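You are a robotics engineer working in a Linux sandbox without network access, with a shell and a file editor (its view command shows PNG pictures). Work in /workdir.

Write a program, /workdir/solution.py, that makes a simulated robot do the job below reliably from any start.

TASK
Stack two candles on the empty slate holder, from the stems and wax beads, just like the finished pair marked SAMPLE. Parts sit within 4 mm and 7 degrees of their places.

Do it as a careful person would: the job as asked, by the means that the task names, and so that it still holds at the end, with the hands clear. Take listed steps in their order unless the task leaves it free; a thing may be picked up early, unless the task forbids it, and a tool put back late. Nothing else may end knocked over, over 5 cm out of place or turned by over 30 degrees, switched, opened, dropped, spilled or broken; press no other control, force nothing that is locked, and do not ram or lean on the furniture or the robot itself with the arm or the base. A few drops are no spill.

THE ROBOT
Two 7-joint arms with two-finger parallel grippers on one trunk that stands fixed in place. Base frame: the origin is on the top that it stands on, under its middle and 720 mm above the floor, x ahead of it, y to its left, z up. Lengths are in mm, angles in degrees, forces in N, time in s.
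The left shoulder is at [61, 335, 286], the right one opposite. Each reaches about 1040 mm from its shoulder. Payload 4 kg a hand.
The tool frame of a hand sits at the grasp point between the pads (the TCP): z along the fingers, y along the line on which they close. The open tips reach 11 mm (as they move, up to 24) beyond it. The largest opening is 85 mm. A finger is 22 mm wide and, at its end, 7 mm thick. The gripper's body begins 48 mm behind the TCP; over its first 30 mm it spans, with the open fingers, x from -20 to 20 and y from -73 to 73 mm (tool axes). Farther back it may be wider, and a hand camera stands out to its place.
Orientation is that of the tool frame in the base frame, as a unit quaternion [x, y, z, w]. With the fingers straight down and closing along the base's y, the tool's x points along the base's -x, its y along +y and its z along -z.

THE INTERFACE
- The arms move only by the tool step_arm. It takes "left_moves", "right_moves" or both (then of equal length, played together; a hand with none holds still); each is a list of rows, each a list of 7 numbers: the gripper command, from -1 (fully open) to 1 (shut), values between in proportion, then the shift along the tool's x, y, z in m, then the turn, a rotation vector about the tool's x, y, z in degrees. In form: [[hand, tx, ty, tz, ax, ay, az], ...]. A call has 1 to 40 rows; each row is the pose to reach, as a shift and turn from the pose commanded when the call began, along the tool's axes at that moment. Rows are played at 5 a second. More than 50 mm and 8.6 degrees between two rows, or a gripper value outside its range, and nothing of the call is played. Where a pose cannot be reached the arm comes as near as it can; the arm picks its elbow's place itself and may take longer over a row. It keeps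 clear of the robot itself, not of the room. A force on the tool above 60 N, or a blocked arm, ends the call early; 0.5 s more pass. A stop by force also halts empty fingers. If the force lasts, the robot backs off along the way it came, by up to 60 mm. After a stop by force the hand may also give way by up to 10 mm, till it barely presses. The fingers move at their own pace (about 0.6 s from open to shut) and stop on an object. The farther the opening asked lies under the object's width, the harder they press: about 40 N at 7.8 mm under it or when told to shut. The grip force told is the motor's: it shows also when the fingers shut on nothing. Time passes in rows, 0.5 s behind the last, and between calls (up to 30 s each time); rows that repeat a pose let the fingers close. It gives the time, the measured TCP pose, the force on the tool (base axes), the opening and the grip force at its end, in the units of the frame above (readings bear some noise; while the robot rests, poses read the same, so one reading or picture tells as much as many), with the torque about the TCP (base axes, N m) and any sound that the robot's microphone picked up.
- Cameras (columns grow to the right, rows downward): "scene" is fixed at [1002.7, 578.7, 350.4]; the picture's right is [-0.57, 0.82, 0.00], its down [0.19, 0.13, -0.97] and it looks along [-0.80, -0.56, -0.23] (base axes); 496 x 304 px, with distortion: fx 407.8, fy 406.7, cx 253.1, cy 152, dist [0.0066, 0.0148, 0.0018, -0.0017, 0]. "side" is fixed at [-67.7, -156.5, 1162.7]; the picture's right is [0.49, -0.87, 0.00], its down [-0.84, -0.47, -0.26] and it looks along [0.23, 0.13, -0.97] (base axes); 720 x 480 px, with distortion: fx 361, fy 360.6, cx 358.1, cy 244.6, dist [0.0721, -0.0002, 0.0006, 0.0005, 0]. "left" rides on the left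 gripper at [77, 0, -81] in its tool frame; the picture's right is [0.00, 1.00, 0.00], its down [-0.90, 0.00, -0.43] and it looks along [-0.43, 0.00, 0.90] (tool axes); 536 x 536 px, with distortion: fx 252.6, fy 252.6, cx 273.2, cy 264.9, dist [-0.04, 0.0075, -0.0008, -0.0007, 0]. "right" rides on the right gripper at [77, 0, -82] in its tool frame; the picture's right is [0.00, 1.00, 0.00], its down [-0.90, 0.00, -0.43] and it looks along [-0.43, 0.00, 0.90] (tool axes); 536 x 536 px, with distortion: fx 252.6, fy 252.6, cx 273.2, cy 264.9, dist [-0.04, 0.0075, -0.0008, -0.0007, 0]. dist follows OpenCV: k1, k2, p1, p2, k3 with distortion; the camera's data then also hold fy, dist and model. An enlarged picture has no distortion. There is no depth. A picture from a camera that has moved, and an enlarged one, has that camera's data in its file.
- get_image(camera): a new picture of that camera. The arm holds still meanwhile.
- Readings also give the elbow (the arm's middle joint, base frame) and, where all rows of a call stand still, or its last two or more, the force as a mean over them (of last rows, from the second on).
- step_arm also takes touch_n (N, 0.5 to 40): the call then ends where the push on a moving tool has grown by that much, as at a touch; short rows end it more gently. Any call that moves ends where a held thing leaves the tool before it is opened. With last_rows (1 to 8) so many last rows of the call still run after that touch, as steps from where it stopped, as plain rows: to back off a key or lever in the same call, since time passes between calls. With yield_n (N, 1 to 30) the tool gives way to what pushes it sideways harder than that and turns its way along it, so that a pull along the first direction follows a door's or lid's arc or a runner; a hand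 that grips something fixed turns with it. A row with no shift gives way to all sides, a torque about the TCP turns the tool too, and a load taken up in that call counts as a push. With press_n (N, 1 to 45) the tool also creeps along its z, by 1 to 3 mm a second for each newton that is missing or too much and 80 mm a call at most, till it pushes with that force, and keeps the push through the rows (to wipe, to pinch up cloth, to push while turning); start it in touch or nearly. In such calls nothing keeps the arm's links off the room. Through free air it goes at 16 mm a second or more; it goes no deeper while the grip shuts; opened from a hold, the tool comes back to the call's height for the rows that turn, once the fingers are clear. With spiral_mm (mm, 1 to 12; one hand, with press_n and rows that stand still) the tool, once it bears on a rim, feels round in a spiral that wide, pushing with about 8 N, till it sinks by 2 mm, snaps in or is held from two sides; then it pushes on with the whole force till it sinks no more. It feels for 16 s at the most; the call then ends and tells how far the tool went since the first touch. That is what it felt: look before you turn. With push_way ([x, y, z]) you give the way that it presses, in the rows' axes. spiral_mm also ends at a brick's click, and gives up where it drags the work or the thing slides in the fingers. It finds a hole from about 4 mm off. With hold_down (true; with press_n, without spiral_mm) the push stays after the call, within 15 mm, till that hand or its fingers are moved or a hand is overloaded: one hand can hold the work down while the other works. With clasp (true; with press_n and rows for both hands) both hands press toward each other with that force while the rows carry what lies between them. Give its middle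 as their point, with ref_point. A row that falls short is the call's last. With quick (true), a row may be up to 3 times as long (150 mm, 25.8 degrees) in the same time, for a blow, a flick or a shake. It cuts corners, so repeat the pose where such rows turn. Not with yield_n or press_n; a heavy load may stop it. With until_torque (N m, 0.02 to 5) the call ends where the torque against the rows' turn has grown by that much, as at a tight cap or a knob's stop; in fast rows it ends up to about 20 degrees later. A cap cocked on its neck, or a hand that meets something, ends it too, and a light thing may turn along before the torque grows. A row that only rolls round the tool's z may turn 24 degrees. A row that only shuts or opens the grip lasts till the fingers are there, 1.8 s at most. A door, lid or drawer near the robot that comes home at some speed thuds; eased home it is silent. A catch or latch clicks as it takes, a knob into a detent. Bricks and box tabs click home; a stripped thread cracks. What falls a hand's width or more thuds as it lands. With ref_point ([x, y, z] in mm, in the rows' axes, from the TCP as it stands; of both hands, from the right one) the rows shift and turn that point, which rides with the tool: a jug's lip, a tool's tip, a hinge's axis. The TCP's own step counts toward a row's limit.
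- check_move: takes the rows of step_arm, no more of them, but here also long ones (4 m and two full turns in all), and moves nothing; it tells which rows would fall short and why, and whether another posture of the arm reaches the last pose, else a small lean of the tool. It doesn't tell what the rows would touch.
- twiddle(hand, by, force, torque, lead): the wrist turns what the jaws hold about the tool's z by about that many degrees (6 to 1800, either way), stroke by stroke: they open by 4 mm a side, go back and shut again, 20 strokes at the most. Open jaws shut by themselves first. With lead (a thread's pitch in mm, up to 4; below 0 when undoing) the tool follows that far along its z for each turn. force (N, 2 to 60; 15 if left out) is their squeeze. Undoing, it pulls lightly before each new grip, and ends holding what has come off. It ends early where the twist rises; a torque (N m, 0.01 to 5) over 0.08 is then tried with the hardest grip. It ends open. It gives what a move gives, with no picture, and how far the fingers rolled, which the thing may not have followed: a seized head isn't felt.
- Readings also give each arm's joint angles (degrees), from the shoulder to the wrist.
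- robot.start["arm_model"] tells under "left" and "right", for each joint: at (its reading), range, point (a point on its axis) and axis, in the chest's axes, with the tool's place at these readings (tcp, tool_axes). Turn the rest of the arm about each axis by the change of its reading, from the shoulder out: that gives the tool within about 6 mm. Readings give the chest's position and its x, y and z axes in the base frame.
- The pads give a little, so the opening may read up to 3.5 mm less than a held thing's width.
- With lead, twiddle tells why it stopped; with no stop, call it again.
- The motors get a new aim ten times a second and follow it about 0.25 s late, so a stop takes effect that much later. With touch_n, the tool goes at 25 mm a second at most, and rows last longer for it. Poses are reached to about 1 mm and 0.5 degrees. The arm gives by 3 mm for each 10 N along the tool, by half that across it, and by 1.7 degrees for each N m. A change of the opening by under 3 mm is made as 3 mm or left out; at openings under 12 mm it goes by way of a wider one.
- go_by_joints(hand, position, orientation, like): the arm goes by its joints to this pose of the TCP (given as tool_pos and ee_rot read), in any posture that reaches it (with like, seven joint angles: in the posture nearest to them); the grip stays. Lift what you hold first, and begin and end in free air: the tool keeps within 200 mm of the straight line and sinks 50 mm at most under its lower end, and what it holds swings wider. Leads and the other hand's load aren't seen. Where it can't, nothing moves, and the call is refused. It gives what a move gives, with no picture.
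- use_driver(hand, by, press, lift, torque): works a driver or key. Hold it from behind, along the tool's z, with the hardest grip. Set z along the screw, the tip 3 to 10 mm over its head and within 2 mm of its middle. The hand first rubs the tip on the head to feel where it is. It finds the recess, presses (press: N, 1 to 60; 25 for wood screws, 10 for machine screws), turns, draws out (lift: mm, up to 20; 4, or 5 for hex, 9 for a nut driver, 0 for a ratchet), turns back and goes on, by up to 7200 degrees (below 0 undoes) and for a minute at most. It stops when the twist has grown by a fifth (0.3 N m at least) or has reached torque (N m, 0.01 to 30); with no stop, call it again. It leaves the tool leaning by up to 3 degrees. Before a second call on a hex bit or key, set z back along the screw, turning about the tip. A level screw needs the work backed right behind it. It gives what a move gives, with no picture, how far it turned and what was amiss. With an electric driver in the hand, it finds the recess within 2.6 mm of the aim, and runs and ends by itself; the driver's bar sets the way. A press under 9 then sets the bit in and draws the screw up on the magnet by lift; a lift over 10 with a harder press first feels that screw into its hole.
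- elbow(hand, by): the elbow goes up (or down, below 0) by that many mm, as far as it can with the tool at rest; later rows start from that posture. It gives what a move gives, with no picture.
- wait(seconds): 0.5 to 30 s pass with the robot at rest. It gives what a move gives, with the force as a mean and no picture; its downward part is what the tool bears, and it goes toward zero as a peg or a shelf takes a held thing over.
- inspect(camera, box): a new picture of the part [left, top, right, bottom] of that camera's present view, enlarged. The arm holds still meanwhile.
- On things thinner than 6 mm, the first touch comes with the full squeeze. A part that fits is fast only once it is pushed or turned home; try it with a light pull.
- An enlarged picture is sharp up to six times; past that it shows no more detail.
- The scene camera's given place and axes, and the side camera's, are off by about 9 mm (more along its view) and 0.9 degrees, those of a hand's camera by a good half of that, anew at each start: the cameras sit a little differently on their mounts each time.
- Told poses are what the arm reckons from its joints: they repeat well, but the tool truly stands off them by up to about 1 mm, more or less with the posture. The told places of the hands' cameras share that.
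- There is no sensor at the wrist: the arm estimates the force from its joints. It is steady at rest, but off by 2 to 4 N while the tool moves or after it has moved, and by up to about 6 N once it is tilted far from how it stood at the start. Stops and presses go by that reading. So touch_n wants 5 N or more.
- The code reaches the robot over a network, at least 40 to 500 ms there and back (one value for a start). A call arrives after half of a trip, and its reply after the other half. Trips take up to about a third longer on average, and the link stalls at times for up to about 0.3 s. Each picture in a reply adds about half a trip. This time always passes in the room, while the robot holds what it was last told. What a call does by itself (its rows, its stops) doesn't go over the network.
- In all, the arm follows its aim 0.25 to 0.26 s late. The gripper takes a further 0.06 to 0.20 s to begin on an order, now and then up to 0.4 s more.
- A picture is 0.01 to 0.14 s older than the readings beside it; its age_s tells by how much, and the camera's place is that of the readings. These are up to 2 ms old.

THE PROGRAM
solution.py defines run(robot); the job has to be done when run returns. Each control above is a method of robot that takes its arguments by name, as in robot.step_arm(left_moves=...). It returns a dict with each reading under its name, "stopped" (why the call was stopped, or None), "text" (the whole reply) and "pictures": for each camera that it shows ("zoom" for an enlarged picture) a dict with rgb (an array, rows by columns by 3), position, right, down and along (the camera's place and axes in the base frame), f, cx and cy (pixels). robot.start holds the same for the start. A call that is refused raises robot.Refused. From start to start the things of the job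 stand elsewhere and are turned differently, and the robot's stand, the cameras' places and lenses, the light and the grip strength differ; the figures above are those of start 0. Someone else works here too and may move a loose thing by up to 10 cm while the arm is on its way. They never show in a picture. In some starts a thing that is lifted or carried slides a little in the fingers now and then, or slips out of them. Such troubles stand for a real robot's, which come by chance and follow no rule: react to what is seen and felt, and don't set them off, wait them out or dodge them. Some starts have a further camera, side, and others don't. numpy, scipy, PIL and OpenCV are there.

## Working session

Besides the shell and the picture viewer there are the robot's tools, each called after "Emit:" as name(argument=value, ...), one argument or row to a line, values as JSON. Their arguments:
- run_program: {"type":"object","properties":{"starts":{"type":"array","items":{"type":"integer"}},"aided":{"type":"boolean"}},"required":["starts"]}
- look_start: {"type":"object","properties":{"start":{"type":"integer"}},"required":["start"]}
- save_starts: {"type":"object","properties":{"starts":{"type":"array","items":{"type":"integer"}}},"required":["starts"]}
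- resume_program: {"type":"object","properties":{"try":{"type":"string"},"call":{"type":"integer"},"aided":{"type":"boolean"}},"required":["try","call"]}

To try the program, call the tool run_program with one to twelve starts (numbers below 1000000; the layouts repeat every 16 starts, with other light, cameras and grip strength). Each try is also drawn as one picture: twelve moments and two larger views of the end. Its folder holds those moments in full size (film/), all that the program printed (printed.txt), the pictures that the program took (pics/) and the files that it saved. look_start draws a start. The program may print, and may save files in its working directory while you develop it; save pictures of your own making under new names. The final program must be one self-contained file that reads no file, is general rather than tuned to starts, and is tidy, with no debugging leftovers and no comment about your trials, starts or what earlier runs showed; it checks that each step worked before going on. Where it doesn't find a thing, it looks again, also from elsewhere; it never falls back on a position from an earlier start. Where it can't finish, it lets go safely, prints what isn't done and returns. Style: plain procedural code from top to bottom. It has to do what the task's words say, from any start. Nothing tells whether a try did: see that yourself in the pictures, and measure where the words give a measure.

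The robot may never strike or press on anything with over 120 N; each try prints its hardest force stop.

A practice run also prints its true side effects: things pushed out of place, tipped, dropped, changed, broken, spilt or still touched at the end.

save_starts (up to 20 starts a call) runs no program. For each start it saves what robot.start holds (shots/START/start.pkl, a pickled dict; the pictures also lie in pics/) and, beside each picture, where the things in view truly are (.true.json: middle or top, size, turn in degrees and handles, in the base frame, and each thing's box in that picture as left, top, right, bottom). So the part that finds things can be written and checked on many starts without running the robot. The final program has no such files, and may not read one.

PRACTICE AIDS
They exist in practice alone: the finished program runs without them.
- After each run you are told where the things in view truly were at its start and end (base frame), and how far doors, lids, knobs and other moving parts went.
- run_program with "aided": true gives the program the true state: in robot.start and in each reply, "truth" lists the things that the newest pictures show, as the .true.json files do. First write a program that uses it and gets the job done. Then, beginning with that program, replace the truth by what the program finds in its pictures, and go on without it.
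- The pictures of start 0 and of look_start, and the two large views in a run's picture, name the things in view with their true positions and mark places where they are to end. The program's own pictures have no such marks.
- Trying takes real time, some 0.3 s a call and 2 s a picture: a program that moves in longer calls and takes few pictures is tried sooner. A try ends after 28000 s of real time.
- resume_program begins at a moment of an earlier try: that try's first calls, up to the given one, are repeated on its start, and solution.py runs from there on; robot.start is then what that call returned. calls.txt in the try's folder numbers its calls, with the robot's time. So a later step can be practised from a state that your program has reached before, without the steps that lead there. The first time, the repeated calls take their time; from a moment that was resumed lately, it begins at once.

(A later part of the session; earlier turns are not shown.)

```bash
cd /workdir && cat src/30_see* src/35_find* src/36_sample*
```

```text
# ---------------------------------------------------------------- pictures

def make_view(job, hand, picture):
    """A picture without distortion or colour cast, with its camera's data."""
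    rgb = np.asarray(picture["rgb"], np.float32) / 255
    if "dist" in picture:
        lens = np.array([[picture["f"], 0, picture["cx"]], [0, picture["fy"], picture["cy"]], [0, 0, 1]])
        square = np.array([[picture["f"], 0, picture["cx"]], [0, picture["f"], picture["cy"]], [0, 0, 1]])
        maps = cv2.initUndistortRectifyMap(lens, np.array(picture["dist"], float), None, square, rgb.shape[1::-1], cv2.CV_32FC1)
        rgb = cv2.remap(rgb, *maps, cv2.INTER_CUBIC, borderMode=cv2.BORDER_REPLICATE).clip(0, 1)
        hue, strength, value = cv2.split(cv2.cvtColor(cv2.blur(rgb, (5, 5)), cv2.COLOR_RGB2HSV))
        table = (abs(hue - 120) < 45) & (abs(strength - 0.18) < 0.11) & (value > 0.3)
        if table.mean() > 0.03:
            job["gain"][hand] = TABLE_COLOUR / np.median(rgb[table], 0)
    rgb = np.minimum(rgb * job["gain"][hand], job["gain"][hand].min()).astype(np.float32)
    view = dict(hand=hand, f=picture["f"], middle=np.array([picture["cx"], picture["cy"]]), maps={},
                told=(np.array(picture["position"], float), np.column_stack([picture[key] for key in ("right", "down", "along")])),
                hsv=cv2.cvtColor(cv2.GaussianBlur(rgb, (0, 0), 0.8), cv2.COLOR_RGB2HSV),
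                lab=cv2.GaussianBlur(cv2.cvtColor(rgb / 1.5, cv2.COLOR_RGB2Lab), (0, 0), 0.6))
    set_mount(view, job["mount_error"][hand])
    view["free"] = np.ones(rgb.shape[:2], np.float32)
    p, R = tool_pose(job, hand)
    return behind(view, [p + part @ R.T for part in hand_parts(opening_of(job, hand))])


def behind(view, bodies):
    """The view without what these convex bodies cover."""
    free = view["free"].copy()
    for corners in bodies:
        cv2.fillConvexPoly(free, cv2.convexHull(project(view, corners).clip(-9999, 9999).astype(np.int32)), 0)
    return dict(view, free=free)


def body_of(thing, spare=0.0):
    """Points all round a bead or a stem."""
    profile = [(radius + spare, z + np.sign(z) * spare) for radius, z in PROFILES[thing["kind"]]]
    return thing["centre"] + revolved(profile) @ thing["axes"].T


def take_view(job, hand):
    return make_view(job, hand, call(job, "get_image", camera=hand)["pictures"][hand])


def take_zoom(job, view, points):
    """An enlarged picture of the part of a view that holds the points."""
    pixels, size = project(view, points), len(view["free"]) - 1
    pixels = pixels.clip(0, size)
    half = np.clip(np.ptp(pixels, axis=0).max() / 2 + 8, 45, size / 2)
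    middle = np.clip((pixels.min(0) + pixels.max(0)) / 2, half, size - half)
    reply = call(job, "inspect", camera=view["hand"], box=[int(x) for x in (*(middle - half), *(middle + half))])
    return make_view(job, view["hand"], reply["pictures"]["zoom"])


def hand_parts(opening):
    """The parts of the hand that its camera sees, as corners of convex bodies."""
    gap, tip = opening / 2, tip_reach(opening)
    pad = box(12, 4.5, tip - 39, tip + 1) + [0, gap + 3.5, 0]
    bone = np.vstack([box(9, 5, tip - 39, tip - 14) + [0, gap + 9, 0], box(15, 9, tip - 50, tip - 36) + [0, gap + 15, 0]])
    link = np.vstack([box(21, 18, tip - 50, tip - 43) + [0, gap + 14, 0], box(24, 34, -100, -85) + [0, 41, 0]])
    return [part * [1, side, 1] for part in (pad, bone, link) for side in (-1, 1)] + [box(25, 40, -100, -48)]


def set_mount(view, error):
    """Corrects the told camera by the mount's error: a shift and a rotation vector in the camera's axes."""
    eye, axes = view["told"]
    view["eye"], view["axes"] = eye + axes @ error[:3], axes @ Rotation.from_rotvec(error[3:], degrees=True).as_matrix()


def project(view, points):
    local = (points - view["eye"]) @ view["axes"]
    return view["middle"] + view["f"] * local[..., :2] / np.maximum(local[..., 2:], 1)


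def sample(image, pixels):
    """The image at rows of pixels; zero outside of it."""
    return cv2.remap(image, np.clip(pixels, -9, 9999).astype(np.float32), None, cv2.INTER_LINEAR)


def likeness(view, colour):
    """For each pixel, from 0 to 1, how well it fits a colour of the palette."""
    if colour not in view["maps"]:
        hue, strength, value = cv2.split(view["hsv"])
        hues, strengths, values = PALETTE[colour]
        off_hue = abs((hue - np.mean(hues) + 180) % 360 - 180) - (hues[1] - hues[0]) / 2
        off = [off_hue * np.clip(strength - 0.05, 0, 0.25) / 2]
        off += [np.maximum(low - x, x - high) / 0.08 for x, (low, high) in ((strength, strengths), (value, values))]
        view["maps"][colour] = (1 - np.maximum.reduce(off)).clip(0, 1).astype(np.float32)
    return view["maps"][colour]


# ---------------------------------------------------------------- fitting shapes to edges

def ring(radius, z, count=48, x=0.0):
    """Points and tangents of a level circle."""
    angles = np.arange(count) * 2 * np.pi / count
    cos, sin, zero = np.cos(angles), np.sin(angles), np.zeros(count)
    return np.column_stack([x + radius * cos, radius * sin, zero + z, -sin, cos, zero])


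def revolved(profile):
    return np.vstack([ring(1.0014 * radius, z)[:, :3] for radius, z in profile])


def box(long, wide, bottom, top):
    return np.array([[x, y, z] for x in (-long, long) for y in (-wide, wide) for z in (bottom, top)], float)


def outline(points, eye, count):
    """Evenly spread points and tangents on the outline of a convex body, as seen from the eye."""
    local = (points - eye) @ frame_of(unit(eye - points.mean(0)))
    flat = local[:, :2] / np.maximum(-local[:, 2:], 1) * 1000
    hull = cv2.convexHull(flat.astype(np.float32), returnPoints=False)[:, 0]
    loop = np.append(hull, hull[0])
    way = np.append(0, np.cumsum(norm(np.diff(flat[loop], axis=0)) + 1e-9))
    at = (np.arange(count) + 0.5) / count * way[-1]
    k = np.searchsorted(way, at) - 1
    along = points[loop[k + 1]] - points[loop[k]]
    return np.hstack([points[loop[k]] + along * ((at - way[k]) / (way[k + 1] - way[k]))[:, None], unit(along)])


def contours(thing, eye, fine):
    """The edges that a thing shows to an eye in its own frame, in groups: points with tangents, and colour if an outline."""
    if thing["kind"] == "board":
        return [(outline(box(*BOARD, 0, BOARD_TOP), eye, 120), "board")]
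    if thing["kind"] == "holder":
        groups = [(outline(box(SLATE[0] - 0.3, SLATE[1] - 0.3, 1, SLATE_TOP - 1), eye, 110), "slate")]
        for x, parts in zip((-SOCKET_X, SOCKET_X), thing["stacks"]):
            radii = [SOCKET_RADIUS, 6.0][:max(2 - len(parts), 0)]
            groups += [(np.vstack([ring(radius, SOCKET_TOP, 24, x) for radius in radii]), None)] if radii else []
        return groups
    if thing["kind"] == "stem":
        body = [(STEM_RADIUS, thing["hidden"] - STEM_LENGTH / 2)] + PROFILES["stem"][1:]
        groups = [(outline(revolved(body), eye, 90), "cream")]
        return groups + [(np.vstack([ring(*body[-1], 16), ring(1.0, STEM_LENGTH / 2, 10)]), None)] * int(fine)
    profile, up = PROFILES[thing["kind"]], np.sign(eye[2])
    groups = [(outline(revolved(profile), eye, 72), thing["name"])]
    radius, z = profile[-1 if up > 0 else 0]
    if abs(eye[2] - z) > 0.3 * norm(eye) and not fine:
        groups.append((ring(BORE, z, 28), None))
    elif abs(eye[2] - z) > 0.3 * norm(eye):
        face = [ring(BORE + 1, z, 28), ring(BORE, z - up, 28)] + [ring(radius, z, 36)] * (thing["kind"] != "saucer")
        far = ring(BORE, up - z, 40)
        crossing = far[:, :2] + (eye[:2] - far[:, :2]) * 2 * (z - up) / (eye[2] - far[0, 2])
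        far = far[norm(crossing) < BORE - 0.5]
        groups += [(np.vstack(face), None)] + [(far, None)] * (len(far) > 8)
    return groups


def find_edges(view, pixels, normals, free, colour, reach):
    """Along each normal: the way in pixels to the edge that best agrees with the others, and its contrast."""
    half = round(3.5 * reach) + 4
    steps = np.arange(-half - 5, half + 6) / 2
    lines = pixels[:, None] + normals[:, None] * steps[:, None]
    lab = sum(sample(view["lab"], lines + normals[:, None, ::-1] * [k, -k]) for k in (-1, 0, 1)) / 3
    contrast = norm(lab[:, 6:-4] - lab[:, 4:-6] + lab[:, 7:-3] - lab[:, 3:-7]) / 2
    peak = (contrast >= np.roll(contrast, 1, 1)) & (contrast > np.roll(contrast, -1, 1))
    worth = (peak * contrast ** 2 / (contrast ** 2 + 6) * (1 + contrast / 60) * free[:, None]).astype(np.float32)
    if colour:
        like = sample(likeness(view, colour), lines)
        worth *= 0.4 + np.maximum(like[:, :-10] - like[:, 10:], 0)
    grid = np.linspace(-1, 1, 11)
    shifts = np.stack(np.meshgrid(grid, grid, [-0.3, -0.15, 0, 0.15, 0.3]), -1).reshape(-1, 3)
    expected = 2 * reach * (shifts[:, :2] @ normals.T + shifts[:, 2:]) + half
    blur, rows = max(0.35 * reach, 1.2), np.arange(len(pixels))
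    spread = cv2.GaussianBlur(worth, (0, 1), blur)
    votes = spread[rows, expected.round().astype(int)].sum(1) * (1 - 0.12 * (shifts ** 2 @ [1, 1, 8]))
    near = worth * np.exp(-((np.arange(2 * half + 1) - expected[votes.argmax(), :, None]) / (2 * blur)) ** 2)
    k = near[:, 1:-1].argmax(1) + 1
    before, top, after = (contrast[rows, k + i] for i in (-1, 0, 1))
    way = (k - half + np.clip(0.5 * (after - before) / np.maximum(2 * top - before - after, 1e-6), -0.5, 0.5)) / 2
    return way, top * (near[rows, k] > 0.01)


def fit(views, thing, freedom, reach, pivot=0.0):
    """The thing, moved till its contours lie on edges, with the share of them that do.

    Freedom is how far it may be off along x, y, z (mm) and about them (degrees); reach is how far edges are sought (mm)."""
    thing, moved, freedom = dict(thing), np.zeros(8), np.array([*freedom, 0.4, 0.8])
    for span in np.append(np.geomspace(reach, 0.4, 6), 0.4):
        centre, axes = thing["centre"], thing["axes"]
        hinge, rows, found = centre + axes[:, 2] * pivot, [], ([], [])
        for view in views:
            scale = view["f"] / max((centre - view["eye"]) @ view["axes"][:, 2], 40)
            width = np.clip(span * scale, 1.6, 30)
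            for edge, colour in contours(thing, (view["eye"] - centre) @ axes, scale > 2.6):
                at, inner = centre + edge[:, :3] @ axes.T, int(colour is None)
                pixels, local = project(view, at), (at - view["eye"]) @ view["axes"]
                normals = unit(project(view, at + 0.1 * edge[:, 3:] @ axes.T) - pixels)[:, ::-1] * [-1, 1]
                free = sample(view["free"], pixels[None])[0] > 0.99
                way, contrast = find_edges(view, pixels + normals * (moved * freedom)[6 + inner], normals, free, colour, width)
                pull = np.column_stack([normals, -(normals * local[:, :2]).sum(1) / local[:, 2]]) @ view["axes"].T
                pull *= view["f"] / local[:, 2:]
                bleed = np.tile(np.eye(2)[inner], (len(at), 1))
                change = np.column_stack([pull, np.radians(np.cross(at - hinge, pull)), bleed, way]) / width
                rows.append(np.column_stack([change, np.clip((contrast - 0.5) / 2, 0, 1)]))
                found[inner].append(np.where(free, (contrast > 1.2) & (abs(way) < max(0.9, 0.25 * scale)), np.nan))
        rows, step = np.vstack(rows), np.zeros(8)
        J, way = rows[:, :8] * freedom, rows[:, 8]
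        for spread in (2.0, 1.0, 0.6, 0.4, 0.4):
            weight = 4 * rows[:, 9] / (1 + ((way - J @ step) / spread) ** 2) ** 2
            step = np.linalg.solve((J.T * weight) @ J + np.eye(8), (J.T * weight) @ way - moved)
        moved += step
        spin = Rotation.from_rotvec((step * freedom)[3:6], degrees=True).as_matrix()
        thing.update(centre=hinge + spin @ (centre - hinge) + (step * freedom)[:3], axes=spin @ axes)
    outer, inner = (np.concatenate(flags + [[]]) for flags in found)
    shares = [np.nanmean(flags) for flags in (outer, inner) if np.isfinite(flags).sum() > 9] or [0.0]
    coloured, free = sum(colour_share(view, thing) for view in views)
    return dict(thing, seen=np.isfinite(outer).mean(), outer=shares[0], inner=shares[-1], colour=coloured / max(free, 1))


def turned_about(thing, hinge, spin):
    return dict(thing, centre=hinge + spin @ (thing["centre"] - hinge), axes=spin @ thing["axes"])


def leanings(thing, degrees, count, pivot=0.0):
    """The thing leaning by so much towards several sides, about a point on its axis."""
    hinge = thing["centre"] + thing["axes"][:, 2] * pivot
    return [turned_about(thing, hinge, turn(thing["axes"] @ side[:3], degrees)) for side in ring(1.0, 0.0, count)]


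def colour_share(view, thing):
    """How much of what shows of a thing has its colour."""
    if thing["kind"] == "stem":
        levels = np.linspace(thing["hidden"] - STEM_LENGTH / 2 + 3, PROFILES["stem"][1][1], 20)
        points, colour = levels[None, :, None] * UP, "cream"
    else:
        edge, colour = contours(thing, (view["eye"] - thing["centre"]) @ thing["axes"], False)[0]
        points = np.array([0.55, 0.8])[:, None, None] * edge[:, :3]
    pixels = project(view, thing["centre"] + points @ thing["axes"].T)
    free = sample(view["free"], pixels)
    return np.array([(sample(likeness(view, colour), pixels) * free).sum(), free.sum()])


def grade(thing):
    return thing["outer"] + thing["inner"] + 0.5 * thing["colour"]


def trusted(thing):
    """Whether a fit has found enough of the thing's edges and colour."""
    least = LEAST_SHARES.get(thing["kind"], LEAST_SHARES["bead"])
    return all(thing[key] > share for key, share in zip(("seen", "outer", "inner", "colour"), least))


def best_fit(views, guesses, freedom, reach, pivot=0.0):
    """The best of the fits from several guesses, or None if none can be trusted."""
    fits = []
    for guess in guesses:
        fits.append(fit(views, guess, freedom, reach, pivot))
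        if trusted(fits[-1]) and min(fits[-1]["outer"], fits[-1]["inner"] + 0.4 * (guess["kind"] == "stem")) > 0.85:
            break
    return max(filter(trusted, fits), key=grade, default=None)


# ---------------------------------------------------------------- finding things

def from_above(view, image, z):
    """The image laid onto the level grid at a height."""
    lens = np.array([[view["f"], 0, view["middle"][0]], [0, view["f"], view["middle"][1]], [0, 0, 1]])
    plane = view["axes"].T @ np.column_stack([[CELL, 0, 0], [0, CELL, 0], np.append(GRID[0, 0], z) - view["eye"]])
    laid = cv2.warpPerspective(image * view["free"], lens @ plane, GRID.shape[1::-1], flags=cv2.INTER_LINEAR | cv2.WARP_INVERSE_MAP)
    cells = np.arange(len(GRID), dtype=np.float32)
    return laid * (plane[2, 0] * cells + plane[2, 1] * cells[:, None] + plane[2, 2] > 20)


def match_footprint(image, long, wide, rounding, heading=0.0, border=12.0):
    """How well a footprint is filled and its border is empty, at each place of the grid."""
    size = int((np.hypot(long, wide) + rounding + border) / CELL)
    steps = np.arange(-size, size + 1) * CELL
    x, y = np.moveaxis(np.stack(np.meshgrid(steps, steps), -1) @ turn(UP, heading)[:2, :2], 2, 0)
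    out = np.hypot(np.maximum(abs(x) - long, 0), np.maximum(abs(y) - wide, 0)) - rounding
    inside, around = out <= 0, (out > 3) & (out < border)
    return cv2.filter2D(image, -1, (inside / inside.sum() - around / around.sum()).astype(np.float32))


def peaks(score, count, least, spacing):
    """The best places of the grid on the table, with their cells."""
    score, found = score * ON_TABLE, []
    while len(found) < count and score.max() > least:
        cell = np.unravel_index(score.argmax(), score.shape)
        found.append((GRID[cell], cell))
        score = score * (norm(GRID - GRID[cell]) > spacing)
    return found


def new_thing(name, kind, place, z, axes=np.eye(3), **more):
    return dict(name=name, kind=kind, centre=np.append(place[:2], z), axes=axes, **more)


def by_sample(job, place):
    return any(norm(place[:2] - candle["place"]) < 45 for candle in job["sample"])


def spot_bead(job, view, name):
    """The bead of this colour, standing about upright anywhere in the view, or None."""
    radius, height = SIZES[KINDS[name]]
    score = match_footprint(from_above(view, likeness(view, name), 0.7 * height + 3), 0, 0, radius, border=14)
    fits = []
    for place, _ in peaks(score, 3, 0.2, 25):
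        guess = new_thing(name, KINDS[name], place, height / 2 + 3)
        rough = fit([view], guess, [20, 20, 3, 10, 10, 0], 8)
        if rough["outer"] > 0.5 and rough["colour"] > 0.25 and not by_sample(job, place):
            fits.append(best_fit([view], [rough] + leanings(guess, 15, 4), [20, 20, 3, 10, 10, 0], 4))
    return max(filter(None, fits), key=grade, default=None)


def spot_slabs(job, views, kind, count, **more):
    """The best boards or slate holders in the views together."""
    colour, half, z = ("board", BOARD, BOARD_TOP) if kind == "board" else ("slate", SLATE, SLATE_TOP)
    laid = sum(from_above(view, likeness(view, colour), z) for view in views)
    laid /= np.maximum(sum(from_above(view, 1.0, z) for view in views), 1)
    headings = np.arange(0, 180, 6)
    scores = np.array([match_footprint(laid, *half, 0, heading) for heading in headings])
    guesses = [new_thing(kind, kind, place, 0, turn(UP, headings[scores[:, row, column].argmax()]), **more)
               for place, (row, column) in peaks(scores.max(0), count + 2, 0.25, 2 * half[1])]
    fits = [fit(shown(views, guess), guess, [20, 20, 1, 0, 0, 8], 10) for guess in guesses if shown(views, guess)]
    fits = [slab for slab in fits if trusted(slab) and not any(norm(slab["centre"][:2] - candle["place"]) < 85 for candle in job["sample"])]
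    return sorted(fits, key=grade, reverse=True)[:count]


def shown(views, thing):
    """The views with a free line of sight to a good part of the thing."""
    half = dict(board=BOARD, holder=SLATE).get(thing["kind"], (0, 0))
    points = thing["centre"] + np.array([[x * half[0], y * half[1], 0] for x in (-0.8, -0.3, 0.3, 0.8) for y in (-0.8, 0.8)]) @ thing["axes"].T

    def free_share(view):
        lines = points[:, None] + UP * 20 + (view["eye"] - points)[:, None] * np.linspace(0, 0.9, 15)[:, None]
        clear = gap_to_frame(np.concatenate([lines, np.zeros((len(points), 15, 1))], 2)) > 0
        return (clear * sample(view["free"], project(view, points)[None])[0]).mean()

    return [view for view in views if free_share(view) > 0.35]


def sockets_of(holder):
    return holder["centre"] + np.array([[-SOCKET_X, 0, SOCKET_TOP], [SOCKET_X, 0, SOCKET_TOP]]) @ holder["axes"].T


def spot_columns(views, colours, share, radius, count, least):
    """Places where something tall stands, with no colour counted for more than a share of its height."""
    heights, laid, seen = np.arange(42, 140, 12), 0, 1
    for view in views:
        for colour in colours:
            laid = laid + np.minimum(np.mean([from_above(view, likeness(view, colour), z) for z in heights], 0), share)
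        seen = seen + from_above(view, 1.0, 90)
    return [place for place, _ in peaks(match_footprint(laid / seen, 0, 0, radius, border=radius + 10), count, least, 60)]


def spot_stems(views):
    """The stems that stand in the boards' blocks."""
    guesses = [new_thing("stem", "stem", place, BOARD_TOP + STEM_LENGTH / 2, hidden=BLOCK_TOP - BOARD_TOP)
               for place in spot_columns(views, ["cream"], 1, STEM_RADIUS, 4, 0.12)]
    fits = [fit(shown(views, guess), guess, [10, 10, 0.5, 1, 1, 0], 6) for guess in guesses if len(shown(views, guess)) > 1]
    return sorted(filter(trusted, fits), key=grade, reverse=True)


def spot_clutter(views, known):
    """Blocks around whatever else covers the table, and the cells where the table is bare."""
    bare = np.max([from_above(view, likeness(view, "table"), 0) for view in views], 0) > 0.5
    seen = sum(from_above(view, 1.0, 0) for view in views) > 0.5
    cells = np.concatenate([GRID, np.zeros(GRID.shape[:2] + (2,))], 2)[:, :, None]
    covered = (seen & ~bare & (gap_to_blocks(cells, known) > 25)).astype(np.uint8)
    covered = cv2.morphologyEx(covered, cv2.MORPH_OPEN, np.ones((5, 5), np.uint8))
    count, labels = cv2.connectedComponents(covered)
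    blocks = []
    for patch in (labels == label for label in range(1, count)):
        if ON_TABLE[patch].all() and 800 < patch.sum() * CELL ** 2 < 80000:
            middle, size, heading = cv2.minAreaRect(GRID[patch].astype(np.float32))
            blocks.append([*middle, heading, size[0] / 2, size[1] / 2, 5, 0, CLUTTER_TOP])
    return blocks, bare


def agreeing(sightings):
    """The largest group of sightings (view, thing) that put the thing in one place; of equals, the latest."""
    groups = [[one for one in sightings if norm(one[1]["centre"] - thing["centre"]) < 22] for _, thing in sightings[::-1]]
    return max(groups, key=len, default=[])


def calibrate(job, sightings):
    """Finds how the hand cameras sit on their mounts, from sightings (view, mark, place, height, its tolerance)."""
    marks = sorted({sighting[1] for sighting in sightings})
    pixels = [project(view, place) for view, _, place, _, _ in sightings]
    guesses = [np.median([place for _, name, place, _, _ in sightings if name == mark], 0) for mark in marks]
    views = {id(view): view for view, *_ in sightings}.values()

    def misses(x):
        for view in views:
            set_mount(view, x[:6] if view["hand"] == "left" else x[6:12])
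        places = dict(zip(marks, x[12:].reshape(-1, 3)))
        rows = [[*(project(view, places[mark]) - pixel) / 0.7, (places[mark][2] - z) / tolerance]
                for (view, mark, _, z, tolerance), pixel in zip(sightings, pixels)]
        return np.append(rows, x[:12] / np.tile([6, 6, 6, 0.6, 0.6, 0.6], 2))

    x = np.concatenate([job["mount_error"]["left"], job["mount_error"]["right"], *guesses])
    for loss in ("soft_l1", "cauchy"):
        x = least_squares(misses, x, loss=loss, f_scale=1.5, xtol=1e-4).x
    job["mount_error"] = dict(left=x[:6], right=x[6:12])


# ---------------------------------------------------------------- reading the sample

def bead_shown(views, name, feet):
    """How clearly the slanted views show a bead's rim in its colour, for each of the places of its foot."""
    profile, height = np.array(PROFILES[KINDS[name]]), SIZES[KINDS[name]][1]
    levels = np.linspace(-4, 4, 3) - 5 * (KINDS[name] in ("drum", "cone"))
    radii, shares = np.interp(levels, profile[:, 1], profile[:, 0]), [np.zeros(len(feet))] * 2
    for view in views:
        way = view["eye"] - feet.mean(0)
        if angle_between(way, UP) > 27:
            sides = turn(UP, np.array([-50.0, -25, 0, 25, 50, -90, 90])) @ unit(way * [1, 1, 0])
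            points = sides[:, None] * (radii + np.array([0, 0, 0, 0, 0, 5, 5])[:, None])[..., None] + UP * (levels[:, None] + height / 2)
            like = sample(likeness(view, name) * view["free"], project(view, feet[:, None] + points.reshape(-1, 3)))
            shares.append(np.maximum(like[:, :15].mean(1) - like[:, 15:].mean(1), 0))
    return np.sort(shares, 0)[-2:].mean(0)


def stack_readings(views, place):
    """For each set of beads that fills a stem: its worth, order, place and weakest bead, for a candle near a place."""
    steps = np.arange(-15, 16, 3.0)
    feet = np.append(place, SOCKET_TOP) + np.stack(np.meshgrid(steps, steps, [0]), -1).reshape(-1, 3)
    total = sum(SIZES[kind][1] for kind in KINDS.values())
    shown, readings = {}, {}
    layer = {frozenset(): (np.zeros(len(feet)), np.ones(len(feet)), np.zeros((len(feet), 0), str))}
    while layer:
        higher = {}
        for names, (worth, weakest, order) in layer.items():
            z = stack_height(names)
            if z >= total - STACK_ROOM:
                k = worth.argmax()
                readings[names] = dict(worth=worth[k], weakest=weakest[k], order=list(map(str, order[k])), place=feet[k, :2])
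            for name in set(KINDS) - names:
                if z + SIZES[KINDS[name]][1] > STACK_ROOM:
                    continue
                if (name, z) not in shown:
                    shown[name, z] = bead_shown(views, name, feet + UP * z)
                new = (worth + np.sqrt(shown[name, z]), np.minimum(weakest, shown[name, z]), np.column_stack([order, [name] * len(feet)]))
                old = higher.get(names | {name}, new)
                better = new[0] > old[0]
                higher[names | {name}] = tuple(np.where(better, a.T, b.T).T for a, b in zip(new, old))
        layer = higher
    return readings


def stack_height(names):
    return sum(SIZES[KINDS[name]][1] for name in names)


def read_pair(views, places):
    """The two candles, among the places, that together show every bead once."""
    readings = [stack_readings(views, place) for place in places]
    pairs = [(one[names], two[frozenset(KINDS) - names]) for k, one in enumerate(readings) for two in readings[:k] for names in one]
    pairs = [pair for pair in pairs if abs(norm(pair[0]["place"] - pair[1]["place"]) - 2 * SOCKET_X) < 25]
    return max(pairs, key=lambda pair: pair[0]["worth"] + pair[1]["worth"], default=None)
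```

```bash
cd /workdir && cat src/40_plan* src/50_survey*
```

```text
# ---------------------------------------------------------------- what stands where

def carried_by(thing, p, R):
    """A thing of the tool's frame in the base frame."""
    return dict(thing, centre=p + R @ thing["centre"], axes=R @ thing["axes"])


def seen_from(thing, p, R):
    """A thing of the base frame in the tool's frame."""
    return carried_by(thing, -R.T @ p, R.T)


def end_of(thing, side):
    """The middle of a thing's foot (-1) or top (1)."""
    return thing["centre"] + thing["axes"][:, 2] * side * SIZES[thing["kind"]][1] / 2


def tilt_of(thing):
    return angle_between(thing["axes"][:, 2], UP)


def heading_of(way):
    return np.degrees(np.arctan2(way[1], way[0]))


def seated(holder, k, names):
    """The last of these parts in its place on a socket, where the first is the stem."""
    place = sockets_of(holder)[k]
    if len(names) == 1:
        hidden = SOCKET_TOP - SOCKET_FLOOR + stack_height(holder["stacks"][k][1:])
        return new_thing(names[0], "stem", place, SOCKET_FLOOR + STEM_LENGTH / 2, hidden=hidden)
    return new_thing(names[-1], KINDS[names[-1]], place, SOCKET_TOP + stack_height(names[1:-1]) + stack_height(names[-1:]) / 2)


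def candle_parts(holder, k):
    names = holder["stacks"][k]
    return [seated(holder, k, names[:count + 1]) for count in range(len(names))]


def thing_balls(thing):
    """A bead or stem as balls, in the frame that it is given in."""
    radius, height = SIZES[thing["kind"]]
    ball = min(radius, height / 2)
    middles = np.outer(np.linspace(-67, 67, 12), UP) if thing["kind"] == "stem" else ring(radius - ball, 0, 8)[:, :3]
    return np.column_stack([thing["centre"] + middles @ thing["axes"].T, np.full(len(middles), ball + 1)])


def thing_block(thing, spare=0.0):
    radius, height = SIZES[thing["kind"]]
    (x, y, z), axis = thing["centre"], thing["axes"][:, 2]
    half_high = height / 2 * abs(axis[2]) + radius * norm(axis[:2])
    return [x, y, heading_of(axis), height / 2 * norm(axis[:2]), 0, radius + spare, z - half_high, z + half_high]


def slab_block(slab, half, top):
    return [*slab["centre"][:2], heading_of(slab["axes"][:, 0]), *half, 0, 0, top]


def obstacles(job, without=()):
    """All known things as blocks, but for those named."""
    blocks, holder = list(job["fixtures"]), job["holder"]
    for board in job["boards"]:
        blocks += [slab_block(carried_by(block, board["centre"], board["axes"]), (18, 18), BLOCK_TOP) for block in board["blocks"]]
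    if holder:
        blocks += [slab_block(holder, SLATE, SLATE_TOP)]
        blocks += [[*socket[:2], 0, 0, 0, SOCKET_RADIUS, 0, SOCKET_TOP] for socket in sockets_of(holder)]
        parts = candle_parts(holder, 0) + candle_parts(holder, 1)
        blocks += [thing_block(part, STEM_PLAY if part["kind"] == "stem" else 2) for part in parts if part["name"] not in without]
    return blocks + [thing_block(thing) for name, thing in job["things"].items() if name not in without]


def ground(job):
    """The table and the boards, which finger tips may come very close to."""
    return [[0, 0, 0, 3000, 3000, 0, -50, 0]] + [slab_block(board, BOARD, BOARD_TOP) for board in job["boards"]]


# ---------------------------------------------------------------- planning grasps, placings and views

def quality(own, things):
    """1 for ample room, 0 for the least that will do, below 0 for too little."""
    return np.minimum(np.minimum((own - 7) / 20, (things - 2) / 9), 1)


def rooms_along(job, hand, ways, R, balls, blocks):
    """Postures at the start of each way (its index and the joint angles), and the room they have up to each of its places."""
    arm = job["arms"][hand]
    index, start = postures(arm, ways[:, 0], R)
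    room = np.full((len(index), ways.shape[1]), -9.0)
    rods = arm_rods(job, other(hand), parked(job, other(hand)))
    blocks = [block for block in blocks if norm(block[:2] - ways[0, -1, :2]) < 420 + block[3]]
    alive, q, least = np.arange(len(index)), start, np.ones(len(index))
    for k in range(ways.shape[1]):
        if not len(alive):
            break
        q, good = follow(arm, q, ways[index[alive], k], R[index[alive]], 3 if k else 0)
        least = np.minimum.reduce([least, quality(*gaps(job, hand, q, balls, blocks, rods)), 0.6 + joint_room(arm, q) / 10])
        good &= least > 0
        alive, q, least = alive[good], q[good], least[good]
        room[alive, k] = least
    return index, start, room


def effort(job, hand, q, start=None):
    """A small cost for long ways and strained postures."""
    start = joints(job, hand) if start is None else start
    strain = (abs(q[..., 2]) + abs(q[..., 4])) / 1200 + np.maximum(abs(q[..., 0]) - 100, 0) / 150
    return norm((q - start) * JOINT_WEIGHT) / 900 + strain


def grasp_points(kind, lean):
    """Where a thing's middle may lie in the tool frame, the firmest hold first."""
    radius, height = SIZES[kind]
    axes, tip = hand_axes(0.0, lean), tip_reach(2 * radius)
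    if kind == "stem":
        return np.array([[0, 0, tip - depth] - axes[2] * 42 for depth in (13, 7, 3.5)])
    levels = {"cone": [1.0, 2.5], "ball": [2.5, 5, 8], "drum": [2.5, 5, 8]}.get(kind, [1.5, 3.5, 6])
    corner = np.array([-np.sign(lean) * 7.5, 0, tip - 3.5])
    ahead = np.sign(lean) * np.interp(abs(lean), [0, 20, 45, 60], [7.5, 3, 0, -2])
    return np.array([corner + axes.T @ [ahead, 0, height / 2 - level - 3.5] for level in levels])


def plan_grasp(job, hand, name, lean, near=None):
    """The best grasp of a thing at this lean from its axis, if asked with the tool turned near given axes; or None."""
    thing = job["things"][name]
    width = 2 * SIZES[thing["kind"]][0]
    opening = width + (20 if thing["kind"] == "stem" else 13)
    R = frame_of(thing["axes"][:, 2]) @ hand_axes(np.arange(0, 360, 10.0), np.full(36, lean))
    points, chosen = grasp_points(thing["kind"], lean), np.full(len(R), -1)
    for k in reversed(range(len(points))):
        p = thing["centre"] - R @ points[k]
        chosen[np.minimum(*(gap_to_blocks(placed(hand_balls(w), p, R), ground(job)) for w in (opening, width))) > 0.4] = k
    if near is not None:
        chosen[np.degrees(Rotation.from_matrix(near.T @ R).magnitude()) > 16] = -1
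    R, chosen = R[chosen >= 0], chosen[chosen >= 0]
    if not len(R):
        return None
    p = thing["centre"] - np.einsum("nij,nj->ni", R, points[chosen])
    ways = p[:, None] + np.outer([75, 50, 25, 10, 0], UP)
    index, start, room = rooms_along(job, hand, ways, R, hand_balls(opening), obstacles(job, [name]))
    if not len(index) or room[:, -1].max() < 0:
        return None
    worth = room[:, -1] - 0.2 * chosen[index] - effort(job, hand, start)
    k = worth.argmax()
    i = index[k]
    return dict(hand=hand, lean=lean, start=ways[i, 0], end=p[i], R=R[i], posture=start[k], opening=opening,
                held=seen_from(thing, p[i], R[i]), room=room[k, -1], worth=worth[k])


def plan_placing(job, hand, held, place, rise, aside, without=(), stem=None, posture=None):
    """The best way to lower a held thing upright to a place, from this much higher up and aside; or None.

    Along a stem it may be let go a little above its place, where the hand has no room to go on."""
    R = turn(UP, np.arange(0, 360, 7.5)) @ held["axes"].T
    p = place - R @ held["centre"]
    drops = [24.0, 12.0, 6.0, 0.0] if stem else [0.0]
    rises = np.array([rise, *np.linspace(rise, drops[0], 4)[:-1], *drops])
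    ways = p[:, None] + np.outer(rises, UP)
    ways[:, 0] -= aside * unit(R[:, :, 0] * [1, 1, 0])
    balls = hand_balls(2 * SIZES[held["kind"]][0] + 12)
    index, start, room = rooms_along(job, hand, ways, R, balls, obstacles(job, without))
    if stem:
        touching = gap_to_blocks(placed(balls, ways[0], R[:1]), [thing_block(stem)]) < 3
        room[:, np.cumsum(touching) > 0] = -9
    worth = np.where((room > 0) & (rises <= drops[0]), room - rises / 50 - effort(job, hand, start, posture)[:, None], -9)
    if not len(index) or worth.max() == -9:
        return None
    k, end = np.unravel_index(worth.argmax(), worth.shape)
    return dict(start=ways[index[k], 0], R=R[index[k]], posture=start[k], drop=rises[end], room=room[k, end], worth=worth[k, end])


def plan_seating(job, hand, held, k, posture=None):
    """The best way to bring a held part to its place on a socket, starting where the camera sees past it."""
    names = job["holder"]["stacks"][k]
    seat = seated(job["holder"], k, names + [held["name"]])
    if not names:
        return plan_placing(job, hand, held, seat["centre"], SOCKET_TOP - SOCKET_FLOOR + 22, 22, posture=posture)
    rise, stem = CANDLE_TOP + 14 - end_of(seat, -1)[2], seated(job["holder"], k, names[:1])
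    return plan_placing(job, hand, held, seat["centre"], rise, 55, names, stem, posture)


def linked(job, grasp, placing):
    """Whether the arm has a clear path between a grasp and a placing."""
    balls = np.vstack([hand_balls(grasp["opening"]), thing_balls(grasp["held"])])
    return find_path(job, grasp["hand"], grasp["posture"], placing["posture"], balls, parked(job, other(grasp["hand"]))) is not None


def plan_transfer(job, name, k):
    """The best grasp from which a part can be seated on a socket, or None."""
    options = []
    for rank, lean in enumerate(LEANS[name in STEMS]):
        for hand in HANDS:
            grasp = plan_grasp(job, hand, name, lean)
            placing = grasp and plan_seating(job, hand, grasp["held"], k, grasp["posture"])
            if placing:
                room = min(grasp["room"], placing["room"]) - placing["drop"] / 30
                options.append((room + (grasp["worth"] + placing["worth"]) / 2 - rank / 12, room, grasp, placing))
        options.sort(key=lambda option: -option[0])
        if options and options[0][1] > 0.75 and options[0][0] > 1.2:
            break
    return next((grasp for _, _, grasp, placing in options if linked(job, grasp, placing)), None)


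def plan_view(job, hand, target, distance, heading, slant):
    """The worth of the best posture with a free view of the target from about this heading and slant, and the posture."""
    arm, (mount, mount_axes) = job["arms"][hand], job["mounts"][hand]
    sight = mount_axes @ unit([0, -0.12, 1])
    turns, slants = (a.ravel() for a in np.meshgrid(np.arange(-180, 180, 15.0), [-16.0, -8, 0, 8, 16]))
    R = hand_axes(heading + turns, slant + slants - np.degrees(np.arctan2(sight[0], sight[2])))
    eye = target - R @ sight * distance
    index, q = postures(arm, eye - R @ mount, R)
    if not len(index):
        return -9, None
    rods = arm_rods(job, other(hand), parked(job, other(hand)))
    own, things = gaps(job, hand, q, carried_balls(job, hand), obstacles(job), rods)
    line = target + (eye[index] - target)[:, None] * np.linspace(0.1, 1, 14)[:, None]
    line = np.concatenate([line, np.zeros(line.shape[:2] + (1,))], 2)
    points = forward(arm, q)[2]
    in_sight = np.minimum(gap_to_frame(line), gap_to_rod(line, points[:, 1], points[:, 3], 50))
    worth = np.minimum(in_sight, 60) / 100 - abs(turns[index]) / 120 - abs(slants[index]) / 50 - effort(job, hand, q)
    worth[(np.minimum(own, things) < 33) | (in_sight < 12) | (joint_room(arm, q) < 4)] = -9
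    return worth.max(), q[worth.argmax()]


# ---------------------------------------------------------------- surveying the table

def sight_all(job, views):
    """For each bead and the holder, the views that agree on where it is."""
    for view in views:
        if "things" not in view:
            found = [spot_bead(job, view, name) for name in KINDS] + spot_slabs(job, [view], "holder", 1, stacks=[[], []])
            view["things"] = {thing["name"]: thing for thing in found if thing}
    return {name: agreeing([(view, view["things"][name]) for view in views
                            if name in view["things"] and not by_sample(job, view["things"][name]["centre"])])
            for name in [*KINDS, "holder"]}


def calibrate_on(job, views):
    sightings, groups = [], sight_all(job, views)
    for name in KINDS:
        sightings += [(view, name, bead["centre"], SIZES[bead["kind"]][1] / 2 + 3, 6) for view, bead in groups[name]]
    for view, holder in groups["holder"]:
        sockets = sorted(sockets_of(holder), key=lambda place: place @ groups["holder"][0][1]["axes"][:, 0])
        sightings += [(view, "socket %d" % k, place, SOCKET_TOP, 0.7) for k, place in enumerate(sockets)]
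    if sightings:
        calibrate(job, sightings)
    for view in views:
        set_mount(view, job["mount_error"][view["hand"]])


def read_sample(views):
    """The sample's two candles with their orders and places, or an empty list."""
    pair = read_pair(views, spot_columns(views, [name for name in KINDS if name != "white"], 0.22, 12, 5, 0.05)) or []
    for candle in pair:
        name = candle["order"][-1]
        top = new_thing(name, KINDS[name], candle["place"], SOCKET_TOP + stack_height(candle["order"]) - SIZES[KINDS[name]][1] / 2)
        if shown(views, top):
            candle["place"] = fit(shown(views, top), top, [15, 15, 0.5, 0, 0, 0], 12)["centre"][:2]
    return list(pair)


def look_at(job, target, distance, heading, slant, hands=HANDS):
    """A list with a view of the target from about this heading and slant; empty where no hand can get one."""
    plans = [(*plan_view(job, hand, np.array(target, float), distance, heading, slant), hand) for hand in hands]
    for worth, posture, hand in sorted(plans, key=lambda plan: -plan[0]):
        if worth > -9 and park(job, other(hand)) and travel(job, hand, posture):
            return [take_view(job, hand)]
    return []


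def sweep_aims(turned):
    """The sweep over the table, with its headings turned by so much."""
    return [(target, distance, heading + turned, slant) for _, target, distance, heading, slant in SWEEP]


def map_table(job, views):
    """Enters all that the views agree on, and gives the places that need another look (None if unknown)."""
    groups, doubts = sight_all(job, views), []
    for name, group in groups.items():
        if len(group) < 2:
            doubts.append(group[0][1]["centre"] if group else None)
        if group:
            guesses = sorted((thing for _, thing in group), key=tilt_of)
            freedom = [20, 20, 1, 0, 0, 5] if name == "holder" else [20, 20, 4, 6, 6, 0]
            job["things"][name] = best_fit([view for view, _ in group], guesses[:3], freedom, 7) or guesses[0]
    job["holder"] = job["things"].pop("holder", None)
    job["boards"] = spot_slabs(job, views, "board", 2, blocks=[])
    stems = spot_stems(views)[:2]
    for name, stem in zip(STEMS, stems):
        job["things"][name] = dict(stem, name=name)
        for board in job["boards"]:
            if gap_to_blocks(np.append(stem["centre"][:2], [0, 0])[None], [slab_block(board, BOARD, BOARD_TOP)]) < 0:
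                block = new_thing("block", "block", stem["centre"], 0, board["axes"])
                board["blocks"] = [seen_from(block, board["centre"], board["axes"])]
    return doubts + [None] * (4 - len(stems) - len(job["boards"]))


def survey(job):
    """Looks the table over till the sample is read and every part is found; tells whether they are."""
    views = [view for hand, *aim in SWEEP for view in look_at(job, *aim, hands=[hand])]
    for turned in (70, -70, 180, None):
        calibrate_on(job, views)
        job["sample"] = read_sample(views)
        doubts = map_table(job, views)
        aims = [(place, 330, heading, 14) for place in doubts if place is not None for heading in (0, 120, 240)]
        unclear = [candle["place"] for candle in job["sample"] if candle["weakest"] < 0.1]
        if turned is None or not (doubts or unclear or not job["sample"]):
            break
        aims += [([*place, 90], 330, heading + turned / 3, 52) for place in unclear for heading in (130, 190)]
        if not job["sample"] or any(place is None for place in doubts):
            aims += sweep_aims(turned)
        views += [view for aim in aims for view in look_at(job, *aim)]
    if not (job["sample"] and job["holder"]) or min(candle["weakest"] for candle in job["sample"]) < 0.03:
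        return False
    one, two = (candle["place"] for candle in job["sample"])
    line = [*(one + two) / 2, heading_of(two - one)]
    job["fixtures"] = [[*line, *SLATE, 4, 0, SLATE_TOP], [*line, SOCKET_X, 0, 38, 0, CANDLE_TOP + 3]]
    clutter, job["bare"] = spot_clutter(views, FRAME_BLOCKS + obstacles(job) + ground(job)[1:])
    job["fixtures"] += clutter
    candles = job["sample"][::1 if job["holder"]["axes"][:2, 0] @ (two - one) > 0 else -1]
    job["orders"] = [candle["order"] for candle in candles]
    return True
```

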